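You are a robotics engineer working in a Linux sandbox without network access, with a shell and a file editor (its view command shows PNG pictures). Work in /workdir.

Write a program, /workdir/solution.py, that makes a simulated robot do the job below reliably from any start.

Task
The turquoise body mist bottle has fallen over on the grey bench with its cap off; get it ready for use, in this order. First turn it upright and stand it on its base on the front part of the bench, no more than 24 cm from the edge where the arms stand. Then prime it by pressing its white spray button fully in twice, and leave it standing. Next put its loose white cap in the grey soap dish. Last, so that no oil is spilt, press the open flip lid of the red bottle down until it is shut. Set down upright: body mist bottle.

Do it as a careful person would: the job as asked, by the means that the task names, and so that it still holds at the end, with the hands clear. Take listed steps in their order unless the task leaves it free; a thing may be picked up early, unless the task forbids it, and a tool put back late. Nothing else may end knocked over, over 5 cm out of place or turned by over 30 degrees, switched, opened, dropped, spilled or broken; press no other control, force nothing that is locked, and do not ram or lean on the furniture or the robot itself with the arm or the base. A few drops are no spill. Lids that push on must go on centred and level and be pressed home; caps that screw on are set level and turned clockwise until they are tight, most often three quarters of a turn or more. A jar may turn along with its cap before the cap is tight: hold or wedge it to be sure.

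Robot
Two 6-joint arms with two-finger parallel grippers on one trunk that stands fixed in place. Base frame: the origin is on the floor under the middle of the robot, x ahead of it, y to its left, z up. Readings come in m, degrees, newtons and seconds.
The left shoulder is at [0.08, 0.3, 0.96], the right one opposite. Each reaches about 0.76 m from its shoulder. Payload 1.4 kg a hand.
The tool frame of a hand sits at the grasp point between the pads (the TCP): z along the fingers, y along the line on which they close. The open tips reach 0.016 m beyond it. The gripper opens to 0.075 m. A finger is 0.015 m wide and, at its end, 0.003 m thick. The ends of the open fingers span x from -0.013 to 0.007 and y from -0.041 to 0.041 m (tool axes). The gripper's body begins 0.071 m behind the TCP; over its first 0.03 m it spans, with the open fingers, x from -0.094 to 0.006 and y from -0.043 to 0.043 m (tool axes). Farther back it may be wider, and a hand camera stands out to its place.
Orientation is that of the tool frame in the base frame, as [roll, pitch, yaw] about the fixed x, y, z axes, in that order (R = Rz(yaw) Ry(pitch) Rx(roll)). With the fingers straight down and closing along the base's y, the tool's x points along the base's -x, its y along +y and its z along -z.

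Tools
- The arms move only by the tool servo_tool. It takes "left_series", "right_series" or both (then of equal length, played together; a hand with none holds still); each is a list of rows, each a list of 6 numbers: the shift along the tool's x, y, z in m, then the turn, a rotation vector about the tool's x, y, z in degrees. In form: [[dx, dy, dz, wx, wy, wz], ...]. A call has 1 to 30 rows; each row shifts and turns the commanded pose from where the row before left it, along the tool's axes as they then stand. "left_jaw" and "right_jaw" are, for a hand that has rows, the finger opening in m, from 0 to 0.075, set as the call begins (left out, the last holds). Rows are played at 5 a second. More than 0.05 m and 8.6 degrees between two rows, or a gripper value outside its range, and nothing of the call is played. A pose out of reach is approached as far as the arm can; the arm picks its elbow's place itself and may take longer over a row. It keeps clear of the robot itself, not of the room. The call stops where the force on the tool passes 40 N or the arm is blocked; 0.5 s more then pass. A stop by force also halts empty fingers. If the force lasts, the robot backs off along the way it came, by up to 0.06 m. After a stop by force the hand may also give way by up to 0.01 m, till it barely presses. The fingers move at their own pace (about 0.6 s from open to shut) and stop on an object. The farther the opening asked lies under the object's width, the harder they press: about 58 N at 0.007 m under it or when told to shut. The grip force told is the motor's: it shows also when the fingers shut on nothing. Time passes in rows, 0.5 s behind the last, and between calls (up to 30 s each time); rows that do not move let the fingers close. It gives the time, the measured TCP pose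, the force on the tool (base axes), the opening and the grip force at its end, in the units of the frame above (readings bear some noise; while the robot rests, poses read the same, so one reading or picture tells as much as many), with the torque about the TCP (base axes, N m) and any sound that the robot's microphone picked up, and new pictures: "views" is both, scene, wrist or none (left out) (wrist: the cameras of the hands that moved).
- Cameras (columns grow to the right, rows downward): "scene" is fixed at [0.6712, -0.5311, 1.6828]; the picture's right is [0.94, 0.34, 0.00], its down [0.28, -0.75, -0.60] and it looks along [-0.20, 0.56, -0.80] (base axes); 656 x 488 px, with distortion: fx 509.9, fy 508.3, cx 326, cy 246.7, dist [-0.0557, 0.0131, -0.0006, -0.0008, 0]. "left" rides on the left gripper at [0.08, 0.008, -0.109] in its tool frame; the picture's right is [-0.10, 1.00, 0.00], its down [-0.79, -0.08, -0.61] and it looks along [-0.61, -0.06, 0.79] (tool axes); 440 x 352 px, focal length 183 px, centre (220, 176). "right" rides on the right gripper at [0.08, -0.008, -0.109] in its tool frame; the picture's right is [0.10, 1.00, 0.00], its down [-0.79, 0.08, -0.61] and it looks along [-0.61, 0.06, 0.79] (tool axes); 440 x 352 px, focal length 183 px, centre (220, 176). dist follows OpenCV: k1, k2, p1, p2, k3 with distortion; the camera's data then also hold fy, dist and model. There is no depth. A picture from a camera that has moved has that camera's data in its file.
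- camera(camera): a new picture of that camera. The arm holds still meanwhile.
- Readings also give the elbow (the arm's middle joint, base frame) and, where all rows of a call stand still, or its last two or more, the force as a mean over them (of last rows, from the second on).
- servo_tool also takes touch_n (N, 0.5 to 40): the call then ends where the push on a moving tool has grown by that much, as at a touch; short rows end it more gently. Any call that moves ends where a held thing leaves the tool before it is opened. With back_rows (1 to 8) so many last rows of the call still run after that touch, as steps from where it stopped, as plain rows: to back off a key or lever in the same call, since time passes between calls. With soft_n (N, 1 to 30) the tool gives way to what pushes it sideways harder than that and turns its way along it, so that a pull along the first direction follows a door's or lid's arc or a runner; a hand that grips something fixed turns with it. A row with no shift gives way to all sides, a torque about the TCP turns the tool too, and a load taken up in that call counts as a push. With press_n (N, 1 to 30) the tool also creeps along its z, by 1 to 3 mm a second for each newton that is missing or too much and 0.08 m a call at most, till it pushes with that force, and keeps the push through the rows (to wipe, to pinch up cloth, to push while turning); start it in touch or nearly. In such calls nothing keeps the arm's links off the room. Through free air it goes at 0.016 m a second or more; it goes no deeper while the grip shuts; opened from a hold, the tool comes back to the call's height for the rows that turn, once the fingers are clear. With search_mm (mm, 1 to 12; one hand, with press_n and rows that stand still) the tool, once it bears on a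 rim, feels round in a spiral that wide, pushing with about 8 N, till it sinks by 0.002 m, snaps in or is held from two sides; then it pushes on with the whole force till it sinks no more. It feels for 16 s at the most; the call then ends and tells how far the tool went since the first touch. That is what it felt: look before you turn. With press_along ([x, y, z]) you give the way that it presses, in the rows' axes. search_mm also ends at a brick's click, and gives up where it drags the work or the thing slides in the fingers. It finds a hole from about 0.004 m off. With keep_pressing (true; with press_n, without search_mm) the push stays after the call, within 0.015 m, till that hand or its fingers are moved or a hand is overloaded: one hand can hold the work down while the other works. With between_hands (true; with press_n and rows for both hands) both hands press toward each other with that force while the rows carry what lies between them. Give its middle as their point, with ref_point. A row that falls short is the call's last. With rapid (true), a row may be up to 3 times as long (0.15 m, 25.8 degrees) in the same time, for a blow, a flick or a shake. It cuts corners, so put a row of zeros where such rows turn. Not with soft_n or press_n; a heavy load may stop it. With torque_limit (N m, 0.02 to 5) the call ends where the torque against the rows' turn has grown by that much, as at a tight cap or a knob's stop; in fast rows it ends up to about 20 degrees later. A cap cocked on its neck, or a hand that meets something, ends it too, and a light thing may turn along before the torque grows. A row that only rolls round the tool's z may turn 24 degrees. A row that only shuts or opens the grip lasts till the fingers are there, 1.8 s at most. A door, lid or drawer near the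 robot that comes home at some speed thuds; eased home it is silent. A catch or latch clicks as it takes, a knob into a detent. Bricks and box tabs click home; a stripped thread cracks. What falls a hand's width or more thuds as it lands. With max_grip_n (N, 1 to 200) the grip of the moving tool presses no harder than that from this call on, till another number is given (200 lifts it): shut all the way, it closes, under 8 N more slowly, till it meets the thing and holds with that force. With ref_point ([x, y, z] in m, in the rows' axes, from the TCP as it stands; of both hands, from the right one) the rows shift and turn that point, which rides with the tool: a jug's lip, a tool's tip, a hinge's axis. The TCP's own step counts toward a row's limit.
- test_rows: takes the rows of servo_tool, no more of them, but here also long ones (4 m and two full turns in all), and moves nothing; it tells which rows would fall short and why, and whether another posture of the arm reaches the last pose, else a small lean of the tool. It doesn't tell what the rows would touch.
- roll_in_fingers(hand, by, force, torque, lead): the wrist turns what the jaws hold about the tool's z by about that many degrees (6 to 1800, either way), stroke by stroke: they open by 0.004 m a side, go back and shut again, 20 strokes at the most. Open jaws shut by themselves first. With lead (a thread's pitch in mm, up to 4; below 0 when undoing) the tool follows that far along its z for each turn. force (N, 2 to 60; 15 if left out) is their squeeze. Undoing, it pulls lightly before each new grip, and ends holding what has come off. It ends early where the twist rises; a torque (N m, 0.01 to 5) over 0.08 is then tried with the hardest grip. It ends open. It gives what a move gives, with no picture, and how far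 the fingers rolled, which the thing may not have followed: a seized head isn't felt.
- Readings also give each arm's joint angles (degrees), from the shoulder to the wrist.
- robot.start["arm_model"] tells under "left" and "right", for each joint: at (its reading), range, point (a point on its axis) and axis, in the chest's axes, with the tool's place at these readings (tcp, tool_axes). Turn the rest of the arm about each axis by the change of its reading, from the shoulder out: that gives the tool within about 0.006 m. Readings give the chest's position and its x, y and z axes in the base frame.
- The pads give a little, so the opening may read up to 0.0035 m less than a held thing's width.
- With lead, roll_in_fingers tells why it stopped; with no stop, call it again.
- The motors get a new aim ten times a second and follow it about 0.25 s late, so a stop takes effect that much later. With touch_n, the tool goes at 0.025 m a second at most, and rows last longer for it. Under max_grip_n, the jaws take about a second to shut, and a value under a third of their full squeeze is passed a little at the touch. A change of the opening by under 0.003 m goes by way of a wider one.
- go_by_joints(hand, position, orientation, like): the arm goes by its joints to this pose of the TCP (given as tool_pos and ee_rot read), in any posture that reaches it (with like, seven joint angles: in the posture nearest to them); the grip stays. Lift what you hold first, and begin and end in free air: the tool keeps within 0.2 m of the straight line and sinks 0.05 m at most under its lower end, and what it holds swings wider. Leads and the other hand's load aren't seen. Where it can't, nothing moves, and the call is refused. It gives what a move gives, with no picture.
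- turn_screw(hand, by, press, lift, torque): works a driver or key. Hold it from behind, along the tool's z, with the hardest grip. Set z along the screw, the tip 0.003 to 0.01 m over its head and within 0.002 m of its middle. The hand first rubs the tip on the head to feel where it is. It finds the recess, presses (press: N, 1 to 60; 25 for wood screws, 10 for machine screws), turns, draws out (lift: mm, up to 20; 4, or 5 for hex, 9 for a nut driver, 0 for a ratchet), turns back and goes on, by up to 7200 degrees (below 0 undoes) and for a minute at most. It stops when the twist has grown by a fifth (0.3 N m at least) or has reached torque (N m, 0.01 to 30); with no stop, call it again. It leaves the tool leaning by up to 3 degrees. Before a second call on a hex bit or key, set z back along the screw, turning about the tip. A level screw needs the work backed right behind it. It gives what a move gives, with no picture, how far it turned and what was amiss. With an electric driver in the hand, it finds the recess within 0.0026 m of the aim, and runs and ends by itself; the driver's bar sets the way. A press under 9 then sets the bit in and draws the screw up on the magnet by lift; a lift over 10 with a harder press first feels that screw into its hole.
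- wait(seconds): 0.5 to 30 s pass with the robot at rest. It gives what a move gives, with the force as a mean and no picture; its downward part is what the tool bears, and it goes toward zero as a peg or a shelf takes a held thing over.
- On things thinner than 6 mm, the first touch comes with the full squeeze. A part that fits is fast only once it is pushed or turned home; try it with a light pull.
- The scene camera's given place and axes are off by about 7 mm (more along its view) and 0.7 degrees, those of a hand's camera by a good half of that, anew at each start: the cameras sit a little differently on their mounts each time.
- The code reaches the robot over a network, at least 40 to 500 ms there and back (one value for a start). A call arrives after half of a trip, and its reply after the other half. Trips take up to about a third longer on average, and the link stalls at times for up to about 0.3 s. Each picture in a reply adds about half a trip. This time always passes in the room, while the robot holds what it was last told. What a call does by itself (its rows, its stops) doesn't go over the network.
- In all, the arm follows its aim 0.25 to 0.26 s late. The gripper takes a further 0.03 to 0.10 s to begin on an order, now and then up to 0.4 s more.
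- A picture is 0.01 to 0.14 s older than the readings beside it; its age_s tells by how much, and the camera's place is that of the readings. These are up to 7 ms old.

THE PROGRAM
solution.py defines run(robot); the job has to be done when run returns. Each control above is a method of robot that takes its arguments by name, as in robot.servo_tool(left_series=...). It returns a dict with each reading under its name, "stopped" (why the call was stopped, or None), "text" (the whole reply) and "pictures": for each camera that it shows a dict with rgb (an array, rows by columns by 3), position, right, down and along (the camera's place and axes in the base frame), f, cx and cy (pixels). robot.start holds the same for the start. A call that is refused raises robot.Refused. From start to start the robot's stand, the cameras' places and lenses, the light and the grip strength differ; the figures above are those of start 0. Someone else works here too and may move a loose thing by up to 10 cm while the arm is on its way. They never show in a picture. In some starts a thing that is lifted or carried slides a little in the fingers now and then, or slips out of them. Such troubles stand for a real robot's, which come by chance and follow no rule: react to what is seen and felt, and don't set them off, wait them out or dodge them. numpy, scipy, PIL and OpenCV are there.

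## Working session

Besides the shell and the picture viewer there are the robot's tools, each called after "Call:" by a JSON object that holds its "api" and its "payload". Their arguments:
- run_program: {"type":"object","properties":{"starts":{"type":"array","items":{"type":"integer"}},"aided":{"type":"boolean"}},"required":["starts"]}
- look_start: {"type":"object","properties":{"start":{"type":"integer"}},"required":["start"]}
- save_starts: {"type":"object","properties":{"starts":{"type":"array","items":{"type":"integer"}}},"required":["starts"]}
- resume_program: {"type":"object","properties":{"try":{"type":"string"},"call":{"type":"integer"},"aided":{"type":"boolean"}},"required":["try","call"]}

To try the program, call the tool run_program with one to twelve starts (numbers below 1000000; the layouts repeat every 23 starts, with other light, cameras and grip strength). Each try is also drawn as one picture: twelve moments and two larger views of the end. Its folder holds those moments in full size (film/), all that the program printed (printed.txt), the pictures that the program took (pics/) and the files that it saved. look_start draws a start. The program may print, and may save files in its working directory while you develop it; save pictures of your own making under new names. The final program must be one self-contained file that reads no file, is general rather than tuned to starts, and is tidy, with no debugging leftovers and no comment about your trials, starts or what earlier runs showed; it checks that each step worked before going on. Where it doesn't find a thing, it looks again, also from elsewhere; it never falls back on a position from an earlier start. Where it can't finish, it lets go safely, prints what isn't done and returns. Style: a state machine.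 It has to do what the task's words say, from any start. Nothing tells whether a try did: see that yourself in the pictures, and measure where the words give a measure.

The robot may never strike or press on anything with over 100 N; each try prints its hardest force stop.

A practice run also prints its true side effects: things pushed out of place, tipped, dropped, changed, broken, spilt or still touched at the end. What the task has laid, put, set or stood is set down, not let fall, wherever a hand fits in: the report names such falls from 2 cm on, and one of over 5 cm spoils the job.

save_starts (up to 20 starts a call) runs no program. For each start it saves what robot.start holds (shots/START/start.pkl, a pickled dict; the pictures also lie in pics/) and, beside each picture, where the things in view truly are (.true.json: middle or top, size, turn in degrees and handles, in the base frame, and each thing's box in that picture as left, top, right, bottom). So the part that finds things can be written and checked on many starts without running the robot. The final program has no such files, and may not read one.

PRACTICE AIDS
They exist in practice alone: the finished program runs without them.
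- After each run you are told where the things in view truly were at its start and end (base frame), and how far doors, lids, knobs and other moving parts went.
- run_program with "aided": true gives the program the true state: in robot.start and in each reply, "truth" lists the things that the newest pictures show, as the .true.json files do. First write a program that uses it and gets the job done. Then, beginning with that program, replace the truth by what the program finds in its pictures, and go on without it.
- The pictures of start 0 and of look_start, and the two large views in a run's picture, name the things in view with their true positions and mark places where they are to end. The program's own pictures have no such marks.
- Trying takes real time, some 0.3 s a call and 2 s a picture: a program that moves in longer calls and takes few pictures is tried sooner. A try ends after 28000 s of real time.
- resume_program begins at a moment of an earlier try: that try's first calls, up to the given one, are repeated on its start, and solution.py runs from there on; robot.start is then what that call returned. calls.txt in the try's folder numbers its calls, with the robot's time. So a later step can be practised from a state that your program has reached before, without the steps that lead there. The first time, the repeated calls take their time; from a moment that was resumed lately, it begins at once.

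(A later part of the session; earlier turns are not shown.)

```bash
cd /workdir/dev; wc -l p*.py tail.py; cat mk.sh; cat p0_head.py p1_geo.py p2_view.py
```

```text
   17 p0_head.py
   84 p1_geo.py
  325 p2_view.py
  229 p3_things.py
  316 p4_arm.py
  359 p5_plan.py
  430 p6_job.py
   71 tail.py
 1831 total
#!/bin/bash
cd /workdir/dev
if [ "$1" = final ]; then cat p[0-9]_*.py > ../solution.py; else (cat p[0-9]_*.py; sed "s/ONLY_STEPS/[$1]/" tail.py) > ../solution.py; fi
python3 -c "import ast;ast.parse(open('/workdir/solution.py').read())"
"""Stand the body mist bottle up, prime it, put its cap in the soap dish and shut the oil's lid.

The scene camera finds the things roughly. Each hand then places them against its own fingers by
fitting their outlines in its camera's picture. The arms are soft, so moves are planned in joint
space with the joints' friction allowed for, and pushes are made by leading the joints.
Lengths are in metres and angles in degrees, except for joint angles, which are in radians.
"""
from collections import Counter, namedtuple
from copy import copy
from itertools import product, takewhile

import cv2
import numpy as np
from scipy.spatial.transform import Rotation

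BENCH_Z = 0.85
UP = np.array([0.0, 0.0, 1.0])


# ---------------------------------------------------------------- geometry

class Pose(namedtuple("Pose", "p R")):
    """A place and a rotation matrix."""

    def at(self, points):
        """Points of this frame, seen from outside."""
        return np.asarray(points, float) @ self.R.T + self.p

    def local(self, points):
        """Outside points, seen from this frame."""
        return (np.asarray(points, float) - self.p) @ self.R

    def __matmul__(self, other):
        return Pose(self.at(other.p), self.R @ other.R)

    def inverse(self):
        return Pose(-self.p @ self.R, self.R.T)

    def shifted(self, by):
        return Pose(self.p + by, self.R)

    def toward(self, other, share):
        turn = rot(share * rotvec(other.R @ self.R.T))
        return Pose(self.p + share * (other.p - self.p), turn @ self.R)


ORIGIN = Pose(np.zeros(3), np.eye(3))


def norm(v):
    return float(np.linalg.norm(v))


def unit(v):
    v = np.asarray(v, float)
    return v / np.maximum(np.linalg.norm(v, axis=-1, keepdims=True), 1e-12)


def rot(vector):
    return Rotation.from_rotvec(vector).as_matrix()


def rotvec(R):
    return Rotation.from_matrix(R).as_rotvec()


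def turn_between(a, b):
    """The least rotation that takes direction a to direction b."""
    axis = np.cross(a, b)
    return rot(unit(axis) * np.arctan2(norm(axis), np.dot(a, b)))


def angle_between(a, b):
    return float(np.degrees(np.arctan2(norm(np.cross(a, b)), np.dot(a, b))))


def azimuth_of(v):
    return float(np.degrees(np.arctan2(v[1], v[0])))


def heading(azimuth):
    return np.array([np.cos(np.radians(azimuth)), np.sin(np.radians(azimuth)), 0.0])


def axes(azimuth, tilt=0.0, roll=0.0):
    """Axes whose z leans from straight up toward the azimuth, rolled about that z."""
    return Rotation.from_euler("ZYZ", [azimuth, tilt, roll], degrees=True).as_matrix()


def tool_axes(azimuth, tilt, roll=0.0):
    """Axes of a hand whose fingers lean from straight down toward the azimuth."""
    return axes(azimuth, 180.0 - tilt, roll)


def grid(*ranges):
    return np.array(list(product(*ranges)), float)


def span(half, step):
    count = int(round(half / step))
    return np.arange(-count, count + 1) * step


# ---------------------------------------------------------------- pictures

class View:
    """A picture with its camera. hidden lists the corners of solids that stand in its way."""

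    def __init__(self, picture, frame=None, hidden=()):
        rgb = np.asarray(picture["rgb"], np.float32)
        self.rgb = cv2.GaussianBlur(rgb, (0, 0), 0.7)
        self.height, self.width = rgb.shape[:2]
        self.frame = frame or camera_frame(picture)
        self.focal = np.array([picture["f"], picture.get("fy", picture["f"])], float)
        self.centre = np.array([picture["cx"], picture["cy"]], float) - 0.5
        self.dist = np.array(picture.get("dist", np.zeros(5)), float)
        self.free = np.zeros((self.height, self.width), np.uint8)
        self.free[3:-3, 3:-3] = 1
        for corners in hidden:
            hull = cv2.convexHull(self.project(corners).round().astype(np.int32))
            cv2.fillConvexPoly(self.free, hull, 0)
            cv2.polylines(self.free, [hull], True, 0, 5)
        self.balance()

    def balance(self):
        """Take the colour cast out, so that the bench looks grey."""
        pixels = self.project(grid(0.7 + span(0.16, 0.02), span(0.5, 0.02), [BENCH_Z]))
        samples = self.colours(pixels)[self.sees(pixels)] + 1
        if len(samples) >= 30:
            cast = np.median(samples / samples.mean(1, keepdims=True), 0)
            self.rgb = self.rgb / np.clip(cast, 0.85, 1.15).astype(np.float32)

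    def without(self, balls):
        """The same picture with these balls masked."""
        other = copy(self)
        other.free = self.free.copy()
        depths = self.frame.local(balls[:, :3])[:, 2]
        for pixel, depth, radius in zip(self.project(balls[:, :3]), depths, balls[:, 3]):
            if depth > radius:
                cv2.circle(other.free, tuple(map(int, pixel)), int(self.focal[0] * radius / depth), 0, -1)
        return other

    def project(self, points):
        local = self.frame.local(points)
        xy = np.clip(local[..., :2] / np.maximum(local[..., 2:], 1e-3), -3.0, 3.0)
        x, y = xy[..., 0], xy[..., 1]
        k1, k2, p1, p2, k3 = self.dist
        r2 = x * x + y * y
        gain = 1 + r2 * (k1 + r2 * (k2 + r2 * k3))
        bent = np.stack([x * gain + 2 * p1 * x * y + p2 * (r2 + 2 * x * x),
                         y * gain + 2 * p2 * x * y + p1 * (r2 + 2 * y * y)], -1)
        return bent * self.focal + self.centre

    def on_level(self, pixels, z):
        """Where the rays through these pixels meet the level z."""
        (fx, fy), (cx, cy) = self.focal, self.centre
        matrix = np.array([[fx, 0, cx], [0, fy, cy], [0, 0, 1]])
        xy = cv2.undistortPoints(np.reshape(pixels, (-1, 1, 2)).astype(float), matrix, self.dist)
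        rays = np.c_[xy.reshape(-1, 2), np.ones(len(xy))] @ self.frame.R.T
        return self.frame.p + rays * (z - self.frame.p[2]) / np.minimum(rays[:, 2:], -1e-3)

    def colours(self, pixels):
        """Colours at an array of pixel positions."""
        flat = np.reshape(pixels, (-1, 2)).astype(np.float32)
        rows = np.resize(flat, (len(flat) // 4096 + 1, min(len(flat), 4096), 2))
        found = cv2.remap(self.rgb, rows, None, cv2.INTER_LINEAR, borderMode=cv2.BORDER_REPLICATE)
        return found.reshape(-1, 3)[:len(flat)].reshape(np.shape(pixels)[:-1] + (3,))

    def sees(self, pixels):
        column = np.clip(np.round(pixels[..., 0]), 0, self.width - 1).astype(int)
        row = np.clip(np.round(pixels[..., 1]), 0, self.height - 1).astype(int)
        return self.free[row, column] > 0

    def blobs(self, test, least):
        """Pixel lists of the patches whose colour passes the test, the largest first."""
        mask = (test(self.rgb) & (self.free > 0)).astype(np.uint8)
        mask = cv2.morphologyEx(mask, cv2.MORPH_CLOSE, np.ones((3, 3), np.uint8))
        count, labels, stats, _ = cv2.connectedComponentsWithStats(mask)
        order = sorted(range(1, count), key=lambda k: -stats[k, cv2.CC_STAT_AREA])
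        return [np.argwhere(labels == k)[:, ::-1] for k in order
                if stats[k, cv2.CC_STAT_AREA] >= least]


def camera_frame(picture):
    R = np.array([picture["right"], picture["down"], picture["along"]], float).T
    return Pose(np.array(picture["position"], float), Rotation.from_matrix(R).as_matrix())


def channels(rgb):
    return np.moveaxis(rgb, -1, 0)


def is_teal(rgb):
    r, g, b = channels(rgb)
    return (np.minimum(g, b) > 1.3 * r + 8) & (b < 1.5 * g) & (g < 1.35 * b)


def is_red(rgb):
    r, g, b = channels(rgb)
    return r > 2.0 * np.maximum(g, b) + 10


def is_pink(rgb):
    r, g, b = channels(rgb)
    return (r > 1.07 * g) & (r < 1.5 * g) & (b > 0.9 * g) & stands_out(rgb)


def is_clutter(rgb):
    """Strong yellows and greens, which none of the job's things has."""
    r, g, b = channels(rgb)
    return ((g > 1.7 * b + 15) & (g > 0.55 * r)) | (g > 1.3 * np.maximum(r, b) + 8)


def is_pale(rgb):
    r, g, b = channels(rgb)
    return (np.abs(r - g) < 0.15 * g) & (b > 0.9 * g) & (b < 1.4 * g)


def is_white(rgb):
    r, g, b = channels(rgb)
    near_clutter = cv2.dilate(is_clutter(rgb).astype(np.uint8), np.ones((15, 15), np.uint8)) > 0
    return ((np.abs(r - g) < 0.08 * g) & (b > 0.97 * g) & (b < 1.3 * g) & stands_out(rgb)
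            & ~near_clutter)


def stands_out(rgb):
    """Where a picture is brighter than the surroundings."""
    level = np.clip(rgb.mean(-1), 0, 255).astype(np.uint8)
    return level > 1.2 * cv2.medianBlur(level, 61)


def edge_strength(kind, inner, outer):
    """How clearly the step from the inner to the outer colour is an edge of this kind."""
    r, g, b = channels(inner - outer)
    if kind == "teal":
        return np.maximum((g + b) / 2 - r, 0) / 8
    if kind == "red":
        return np.maximum(r - g, 0) / 12
    if kind == "pink":
        return np.maximum(r - g, 0) / 5
    level = (inner + outer).mean(-1) / 2 + 20
    if kind == "dark":
        return np.maximum(-(r + g + b) / 3, 0) / (0.1 * level)
    if kind == "light":
        return np.maximum(b, 0) / (0.08 * level)
    return np.sqrt((r * r + g * g + b * b) / 3) / (0.08 * level)


# ---------------------------------------------------------------- outlines

Outline = namedtuple("Outline", "points normals kinds")


class Loft:
    """A convex solid along z, given by rings of (height, half width[, half depth]).

    kind names the edge that its outline makes. ends tells how each end looks: "same" as the
    wall, "other" (a change of colour), "hidden" (no edge there), or a kind of edge of its own.
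    """

    def __init__(self, rings, kind, ends=("same", "same"), power=2.0, pose=ORIGIN, step=0.004):
        rings = np.array([(ring[0], ring[1], ring[-1]) for ring in rings])
        z = np.linspace(rings[0, 0], rings[-1, 0], max(2, round(np.ptp(rings[:, 0]) / step) + 1))
        width, depth = (np.interp(z, rings[:, 0], rings[:, k]) for k in (1, 2))
        angle = np.linspace(0, 2 * np.pi, 48, endpoint=False)
        c, s = np.cos(angle), np.sin(angle)
        radius = (np.abs(c) ** power + np.abs(s) ** power) ** (-1 / power)
        mesh = np.stack([np.outer(width, c * radius), np.outer(depth, s * radius),
                         np.outer(z, np.ones(48))], -1)
        self.mesh = pose.at(mesh)
        self.round = unit(np.roll(self.mesh, -1, 1) - np.roll(self.mesh, 1, 1))
        self.along = unit(np.gradient(self.mesh, axis=0))
        self.normal = unit(np.cross(self.round, self.along))
        self.axis, self.kind, self.ends = pose.R[:, 2], kind, ends
        self.corners = self.mesh.reshape(-1, 3)
        self.middle = self.corners.mean(0)

    def hides(self, other, eye):
        """Whether the other part's edges are lost where this part lies behind or before them."""
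        if "pink" in (self.kind, other.kind):
            return False
        return other.kind == "red" or norm(self.middle - eye) < norm(other.middle - eye)

    def edges(self, eye):
        """Groups of (points, tangents, outward directions, kind) on the outline from the eye."""
        facing = np.sum(self.normal * (eye - self.mesh), -1)
        ring, k = np.nonzero((facing > 0) != (np.roll(facing, -1, 1) > 0))
        after = (k + 1) % facing.shape[1]
        share = (facing[ring, k] / (facing[ring, k] - facing[ring, after]))[:, None]
        points, normals = (a[ring, k] * (1 - share) + a[ring, after] * share
                           for a in (self.mesh, self.normal))
        groups = [(points, np.cross(normals, eye - points), normals, self.kind)]
        for end, sign, look in zip((0, -1), (-1, 1), self.ends):
            if look == "hidden":
                continue
            points, tangents, front = self.mesh[end], self.round[end], facing[end] > 0
            radial = unit(points - points.mean(0))
            lengthwise = sign * self.along[end]
            open_to_eye = sign * self.axis @ (eye - points.mean(0)) > 0
            if not open_to_eye or look == "other":
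                groups.append((points[front], tangents[front], lengthwise[front], self.kind))
            elif look == "same":
                groups.append((points[~front], tangents[~front], radial[~front], self.kind))
            else:
                groups.append((points, tangents, radial, look))
        return groups


def covered(hull_pixels, pixels, margin=1.0):
    """Which pixels lie inside the hull of the others by more than the margin."""
    hull = cv2.convexHull(hull_pixels.astype(np.float32))[:, 0]
    inward = unit(np.roll(hull, -1, 0) - hull)[:, ::-1] * [-1, 1]
    return (pixels @ inward.T - np.sum(hull * inward, 1)).min(1) > margin


def picture_normals(view, points, tangents, outward):
    pixels = view.project(points)
    along = unit(view.project(points + 1e-4 * unit(tangents)) - pixels)
    normals = along[:, ::-1] * [1, -1]
    out = view.project(points + 1e-4 * outward) - pixels
    return normals * np.where(np.sum(normals * out, 1) < 0, -1, 1)[:, None]


def outline(view, parts, pose):
    """The visible outline of a thing: its points in its own frame and their picture normals."""
    eye = pose.local(view.frame.p)
    points, normals, kinds = [], [], []
    for part in parts:
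        groups = part.edges(eye)
        own, tangents, outward = (np.concatenate([g[k] for g in groups]) for k in range(3))
        keep = np.ones(len(own), bool)
        for other in parts:
            if other is not part and other.hides(part, eye):
                keep &= ~covered(view.project(pose.at(other.corners)), view.project(pose.at(own)))
        points.append(own[keep])
        normals.append(picture_normals(view, pose.at(own), tangents @ pose.R.T,
                                       outward @ pose.R.T)[keep])
        kinds.append(np.concatenate([np.full(len(g[0]), g[3], "U5") for g in groups])[keep])
    return Outline(*map(np.concatenate, (points, normals, kinds)))


def response(view, line, pixels, width=1.0):
    """Edge strengths at pixels shaped (any, outline points, 2); zero where nothing is seen."""
    inner = view.colours(pixels - width * line.normals)
    outer = view.colours(pixels + width * line.normals)
    strength = np.zeros(pixels.shape[:-1])
    for kind in set(line.kinds):
        own = line.kinds == kind
        strength[:, own] = edge_strength(kind, inner[:, own], outer[:, own])
    return strength * view.sees(pixels)


def clarity(strength):
    return strength ** 2 / (1 + strength ** 2)


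def best_shifts(view, parts, pose, shifts, count=1, width=2.0, apart=0.01):
    """Of the shifted poses, those whose outline lies best on edges, with their scores.

    Edges of a thing's own colour tell more than others, and must be the stronger for it.
    """
    line = outline(view, parts, pose)
    line = Outline(*(a[::max(1, len(line.points) // 70)] for a in line))
    if not len(line.points):
        return []
    coloured, scores = np.isin(line.kinds, ("teal", "red")), []
    weights = np.where(coloured, 3.0, 1.0)
    for some in np.array_split(shifts, len(shifts) // 2000 + 1):
        pixels = view.project(pose.at(line.points) + some[:, None])
        clear = clarity(response(view, line, pixels, width) / np.where(coloured, 3.0, width))
        scores.append(clear @ weights / ((0.3 + 0.7 * view.sees(pixels)) @ weights))
    scores, found = np.concatenate(scores), []
    for _ in range(count):
        k = int(np.argmax(scores))
        found.append((scores[k], pose.shifted(shifts[k])))
        scores[np.linalg.norm(shifts - shifts[k], axis=1) < apart] = 0
    return found


def match_edges(view, line, pixels, reach):
    """For each outline point the offset along its normal to the best edge, and that edge's weight."""
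    offsets = span(reach, 0.5)
    strength = response(view, line, pixels + offsets[:, None, None] * line.normals)
    before, here, after = strength[:-2], strength[1:-1], strength[2:]
    peaks = np.where((here >= before) & (here > after), here, 0)
    k = np.argmax(np.sqrt(peaks) * np.exp(-(offsets[1:-1, None] / reach) ** 2), 0)
    before, here, after, peak = (a[k, np.arange(len(k))] for a in (before, here, after, peaks))
    fraction = 0.5 * (after - before) / np.maximum(2 * here - before - after, 1e-6)
    return offsets[1:-1][k] + 0.5 * np.clip(fraction, -1, 1), clarity(peak)


Fit = namedtuple("Fit", "pose support seen")


def fit(view, parts, pose, leeway, pivot=(0, 0, 0), frame=np.eye(3), reaches=(6, 5, 4, 3, 2.5, 2.5)):
    """Refine a pose on the picture's edges.

    leeway is how far it may be expected to shift along, and turn about, the frame's axes; it
    turns about the pivot. support is the share of its visible outline that lies on edges, and
    seen is the share of its outline that is visible.
    """
    scale = np.r_[leeway[:3], np.radians(leeway[3:])]
    centre = pose.at(pivot)

    def moved(x):
        turn = rot(frame @ (scale * x)[3:])
        return Pose(centre + frame @ (scale * x)[:3] + turn @ (pose.p - centre), turn @ pose.R)

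    x = np.zeros(6)
    for reach in reaches:
        line = outline(view, parts, moved(x))
        if len(line.points) < 8:
            return Fit(pose, 0.0, 0.0)
        pixels = view.project(moved(x).at(line.points))
        offsets, weights = match_edges(view, line, pixels, reach)
        slopes = np.stack([np.sum((view.project(moved(x + 0.01 * e).at(line.points)) - pixels)
                                  * line.normals, 1) / 0.01 for e in np.eye(6)], 1)
        step = np.zeros(6)
        for _ in range(5):
            misses = offsets - slopes @ step
            weighted = slopes.T * weights / (1 + (4 * misses / reach) ** 2) ** 2
            step = np.linalg.solve(weighted @ slopes + np.eye(6), weighted @ offsets - x)
        x = x + step
    seen = view.sees(pixels)
    agree = weights * np.exp(-0.5 * (offsets - slopes @ step) ** 2)
    return Fit(moved(x), float(agree[seen].sum() / max(seen.sum(), 1)), float(seen.mean()))
```

```bash
cd /workdir/dev; cat p3_things.py
```

```text
# ---------------------------------------------------------------- the things

MIST_RADIUS, MIST_HEIGHT = 0.0225, 0.181
CAP_RADIUS, CAP_HEIGHT = 0.0162, 0.049
SOAP_TOP = 0.016
HINGE = np.array([0.0, 0.016, 0.164])
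LID_THICKNESS = 0.0116

MIST_NECK = [Loft([(0.140, 0.0122), (0.1607, 0.0122)], "any", ("hidden", "same"), step=0.002),
             Loft([(0.169, 0.008), (MIST_HEIGHT, 0.008)], "any", step=0.002)]
MIST_PARTS = [Loft([(0.0072, 0.0222), (0.132, MIST_RADIUS)], "teal", ("other", "other")),
              *MIST_NECK]
# Seen along its length, as it is in the hand, the label shows no colour.
MIST_HELD = [Loft([(0.001, MIST_RADIUS), (0.135, MIST_RADIUS)], "any", step=0.008), *MIST_NECK]
CAP_RINGS = [(0.0, CAP_RADIUS), (CAP_HEIGHT, CAP_RADIUS)]
CAP_INSIDE = grid(span(0.006, 0.006), span(0.006, 0.006), np.linspace(0.008, 0.04, 5))
SOAP = Loft([(0.012, 0.031, 0.0173), (0.0135, 0.031, 0.0173)], "pink", power=2.55,
            pose=Pose(np.zeros(3), axes(6)))
DISH_RINGS = [(0.002, 0.0493, 0.0331), (0.024, 0.0625, 0.0446)]
DISH_PARTS = [Loft(DISH_RINGS, "any", ("hidden", "any"), 5.0), SOAP]
# From near by, the rim shows as a light band with two edges.
DISH_NEAR = [Loft(DISH_RINGS, "any", ("hidden", "light"), 5.0), SOAP,
             Loft([(0.023, 0.0602, 0.0423), (0.024, 0.0602, 0.0423)], "dark", ("hidden", "dark"), 5.0)]
OIL_RINGS = [(0.001, 0.0234, 0.0137), (0.04, 0.0272, 0.0172), (0.09, 0.0289, 0.0179),
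             (0.12, 0.0301, 0.0179), (0.138, 0.0284, 0.0173), (0.153, 0.0239, 0.0143),
             (0.163, 0.0234, 0.0125)]
OIL_BODY = Loft(OIL_RINGS, "red", power=3.1)


def oil_parts(opening):
    """The red bottle with its lid open by this angle."""
    if not opening:
        return [Loft(OIL_RINGS + [(HINGE[2] + LID_THICKNESS, 0.0229, 0.0145)], "red", power=3.0)]
    lid = Pose(HINGE, rot([-np.radians(opening), 0, 0])) @ ORIGIN.shifted([0, -HINGE[1], 0])
    rings = [(0.0, 0.0229, 0.015), (LID_THICKNESS, 0.0229, 0.015)]
    return [OIL_BODY, Loft(rings, "red", power=2.6, pose=lid)]


# A way to rest: the parts seen, the thing's height over the bench and its tilt, the azimuths
# worth trying, and the point of the thing on which the patch of its colour is centred.
Stance = namedtuple("Stance", "parts lift tilt azimuths marker")
# radius and height bound the thing and balls fill it; slack is how far its patch of colour may
# lie from its marker; a sighting with less merit than sure is not believed; turns are rotation
# vectors by which it may differ from an earlier sighting.
Thing = namedtuple("Thing", "name colour stances radius height balls slack sure turns")
Sighting = namedtuple("Sighting", "thing stance pose support seen")

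MIST = Thing(
    "body mist bottle", is_teal,
    [Stance(MIST_PARTS, 0.0, 0, [0], (0, 0, 0.07)),
     Stance(MIST_PARTS, MIST_RADIUS, 90, range(0, 360, 12), (0, 0, 0.07))],
    MIST_RADIUS, MIST_HEIGHT,
    np.r_[grid([0], [0], np.linspace(0.02, 0.12, 6), [0.024]),
          [(0, 0, 0.15, 0.014), (0, 0, 0.172, 0.01)]],
    0.04, 0.58, grid(span(4, 4), span(4, 4), [0]))
CAP = Thing(
    "cap", is_white,
    [Stance([Loft(CAP_RINGS, "any", ("same", "light"), step=0.003)], 0.0, 0, [0], (0, 0, 0.045)),
     Stance([Loft(CAP_RINGS, "light", step=0.003)], CAP_RADIUS, 90, range(0, 180, 20), (0, 0, 0.025))],
    CAP_RADIUS, CAP_HEIGHT, grid([0], [0], (0.015, 0.034), [0.018]), 0.018, 0.55, [(0, 0, 0)])
DISH = Thing(
    "soap dish", is_pink, [Stance(DISH_PARTS, 0.0, 0, range(0, 180, 12), (0, 0, 0.014))],
    0.07, 0.024, grid(span(0.051, 0.017), span(0.034, 0.017), [0.012], [0.013]),
    0.025, 0.46, grid([0], [0], span(5, 5)))
OIL = Thing(
    "red bottle", is_red,
    [Stance(oil_parts(opening), 0.0, 0, range(0, 360 if opening else 180, 20), (0, 0, 0.095))
     for opening in (0, 30, 60)],
    0.032, 0.2, grid((-0.012, 0.012), [0], np.linspace(0.02, 0.18, 8), [0.021]),
    0.04, 0.5, grid([0], [0], (0, 180)))


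def placed(balls, pose):
    return np.c_[pose.at(balls[:, :3]), balls[:, 3]]


def in_work_area(p):
    return 0.4 < p[0] < 1.0 and abs(p[1]) < 0.65


def middle_of(sighting):
    return sighting.pose.at([0, 0, sighting.thing.height / 2])


def refine(view, thing, stance, pose, loose):
    """Fit a thing near a pose. With loose its height and tilt may be off too, as a hand sees it."""
    level, lean = (0.012, 3.0) if loose else (0.003, 0.7)
    symmetric = len(stance.azimuths) == 1
    leeway = (0.015, 0.015, level, lean, lean, 0.1 if symmetric else 10.0)
    pose, support, seen = fit(view, stance.parts, pose, leeway, pivot=(0, 0, thing.height / 2))
    if thing is CAP:
        pixels = view.project(pose.at(CAP_INSIDE))
        support *= np.mean(is_pale(view.colours(pixels)) | ~view.sees(pixels))
    return Sighting(thing, stance, pose, support, seen)


def merit(sighting):
    """The support of a sighting, less where much of the thing is out of sight."""
    return sighting.support * min(1.0, 0.3 + sighting.seen)


def search(view, thing, loose=False):
    """Sightings of a thing at the patches of its colour, the best first."""
    sightings = []
    for blob in view.blobs(thing.colour, 20)[:30]:
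        guesses = []
        for stance in thing.stances:
            for azimuth in stance.azimuths:
                pose = Pose(np.zeros(3), axes(azimuth, stance.tilt))
                marker = pose.at(stance.marker)
                spot = view.on_level(blob.mean(0), BENCH_Z + stance.lift + marker[2])[0]
                scale = view.focal[0] / norm(spot - view.frame.p)
                share = len(blob) / (2 * thing.radius * thing.height * scale ** 2)
                if in_work_area(spot) and 0.08 < share < 2.0:
                    steps = span(thing.slack, max(0.003, 2.0 / scale))
                    guesses += [(score, stance, moved) for score, moved in best_shifts(
                        view, stance.parts, pose.shifted(spot - marker), grid(steps, steps, [0]))]
        guesses.sort(key=lambda guess: -guess[0])
        for _, stance, pose in guesses[:4]:
            sighting = refine(view, thing, stance, pose, loose)
            corners = np.concatenate([part.corners for part in stance.parts])
            explained = covered(view.project(sighting.pose.at(corners)), blob, -2.0).mean()
            sightings.append(sighting._replace(support=sighting.support * (0.5 + 0.5 * explained)))
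    return sorted(sightings, key=merit, reverse=True)


def find_edge(view):
    """The x of the bench's front edge: the last long straight edge before its bare top."""
    xs, ys = np.arange(0.34, 0.7, 0.002), span(0.55, 0.01)
    scores = np.zeros(len(xs))
    for slant in span(0.06, 0.005):
        points = grid(xs, ys, [BENCH_Z]).reshape(len(xs), len(ys), 3)
        points[..., 0] += slant * points[..., 1]
        inner, outer = (view.project(points + [x, 0, 0]) for x in (0.004, -0.004))
        clear = clarity(edge_strength("any", view.colours(inner), view.colours(outer)))
        seen = view.sees(inner)
        scores = np.maximum(scores, (clear * seen).sum(1) / np.maximum(seen.sum(1), len(ys) / 3))
    peaks = np.nonzero((scores >= np.roll(scores, 1)) & (scores >= np.roll(scores, -1))
                       & (scores > 0.8 * scores.max()) & (scores > 0.45))[0]
    return float(xs[peaks[-1]]) if len(peaks) else None


def is_upright(sighting):
    return sighting.stance.tilt == 0


def levelled(sighting, height=None):
    """The sighting's pose with the tilt that its stance gives it, turned about this height or its middle."""
    R, tilt = sighting.pose.R, sighting.stance.tilt
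    want = axes(azimuth_of(R[:, 2]), tilt)[:, 2]
    pivot = (height or sighting.thing.height / 2) * UP
    R = turn_between(R[:, 2], want) @ R
    return Pose(sighting.pose.at(pivot) - R @ pivot, R)


def track(view, sighting, reach):
    """A new sighting from a hand's camera, within reach of an earlier one and rather near than far.

    The hand may be turned by some degrees from how it is read, which shows on a long thing.
    """
    thing, pose, middle = sighting.thing, levelled(sighting), middle_of(sighting)
    sight = turn_between(UP, unit(middle - view.frame.p))
    steps = span(reach, 2.5 * norm(middle - view.frame.p) / view.focal[0])
    shifts = grid(steps, steps, span(0.75 * reach, 0.007)) @ sight.T
    stances = [stance for stance in thing.stances if stance.tilt == sighting.stance.tilt]

    def nearness(point):
        return 1 - 0.08 * (norm(point - middle) / reach) ** 2

    guesses = []
    for stance, turn in product(stances, rot(np.radians(thing.turns) @ pose.R.T)):
        turned = Pose(middle + turn @ (pose.p - middle), turn @ pose.R)
        found = best_shifts(view, stance.parts, turned, shifts, 3 + 40 // len(thing.turns), 2.4)
        guesses += [(score * nearness(middle + moved.p - turned.p), stance, moved) for score, moved in found]
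    guesses.sort(key=lambda guess: -guess[0])
    starts = [guess[1:] for guess in guesses[:12]] + [(sighting.stance, sighting.pose)]
    return max((refine(view, thing, *start, True) for start in starts),
               key=lambda seen: merit(seen) * nearness(middle_of(seen)))


def track_held(view, sighting, tool):
    """A new sighting of a thing that may have slid or swung between the pads."""
    parts, guesses = MIST_HELD if sighting.thing is MIST else sighting.stance.parts, []
    shifts = grid(span(0.03, 0.002), [0], span(0.03, 0.002)) @ tool.R.T
    for turn in np.radians(span(24, 6)):
        swing = rot(turn * tool.R[:, 1])
        swung = Pose(tool.p + swing @ (sighting.pose.p - tool.p), swing @ sighting.pose.R)
        guesses += best_shifts(view, parts, swung, shifts)
    guesses.sort(key=lambda guess: -guess[0])
    fits = [fit(view, parts, pose, (0.006, 0.001, 0.006, 1.0, 5.0, 1.0), pose.local(tool.p), tool.R)
            for pose in [sighting.pose] + [pose for _, pose in guesses[:3]]]
    best = max(fits[1:], key=lambda found: found.support)
    return Sighting(*sighting[:2], *(best if best.support > fits[0].support + 0.08 else fits[0]))


def soap_top(view, dish):
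    """The middle of the soap's top, which may have slid in the dish, with the dish's axes."""
    starts = best_shifts(view, DISH_NEAR, dish.pose, grid(*[span(0.008, 0.002)] * 3), 5, 1.5, 0.003)
    fits = [fit(view, DISH_NEAR, pose, (0.01,) * 3 + (3.0, 3.0, 8.0), reaches=(4, 3, 2.5, 2, 2))
            for _, pose in [(0.0, dish.pose)] + starts]
    pose = max(fits, key=lambda found: found.support).pose
    starts = best_shifts(view, [SOAP], pose, grid(span(0.02, 0.002), span(0.02, 0.002), [0]) @ pose.R.T)
    soap = fit(view, [SOAP], starts[0][1] if starts else pose, (0.004, 0.004, 0.0001, 0.01, 0.01, 10.0),
               frame=pose.R)
    return Pose((soap.pose if soap.support > 0.4 else pose).at(SOAP_TOP * UP), pose.R)


def is_in_dish(cap, dish):
    """Whether the cap is within the dish's rim, where one on the bench cannot be."""
    x, y, _ = dish.pose.local(middle_of(cap))
    return bool(abs(x) < 0.066 and abs(y) < 0.049)


def lid_opening(view, pose):
    """By how many degrees the red bottle's lid is open, and the bottle's pose that goes with it."""
    fits = {opening: fit(view, oil_parts(opening), pose, (0.004,) * 3 + (1.5, 1.5, 4.0), HINGE)
            for opening in range(0, 91, 10)}
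    opening = max(fits, key=lambda opening: fits[opening].support)
    return opening, fits[opening].pose


def hinge_seen(view, pose):
    """Where the red bottle's hinge is, should the bottle have leant over from this pose."""
    leans = [pose @ Pose(np.zeros(3), rot([lean, 0, 0])) for lean in np.radians(span(6, 1.5))]
    fits = [fit(view, [OIL_BODY], lean, (0.001,) * 3 + (1.0, 0.5, 1.0), frame=pose.R, reaches=(4, 3, 2.5))
            for lean in leans]
    return max(fits, key=lambda found: found.support).pose.at(HINGE)
```

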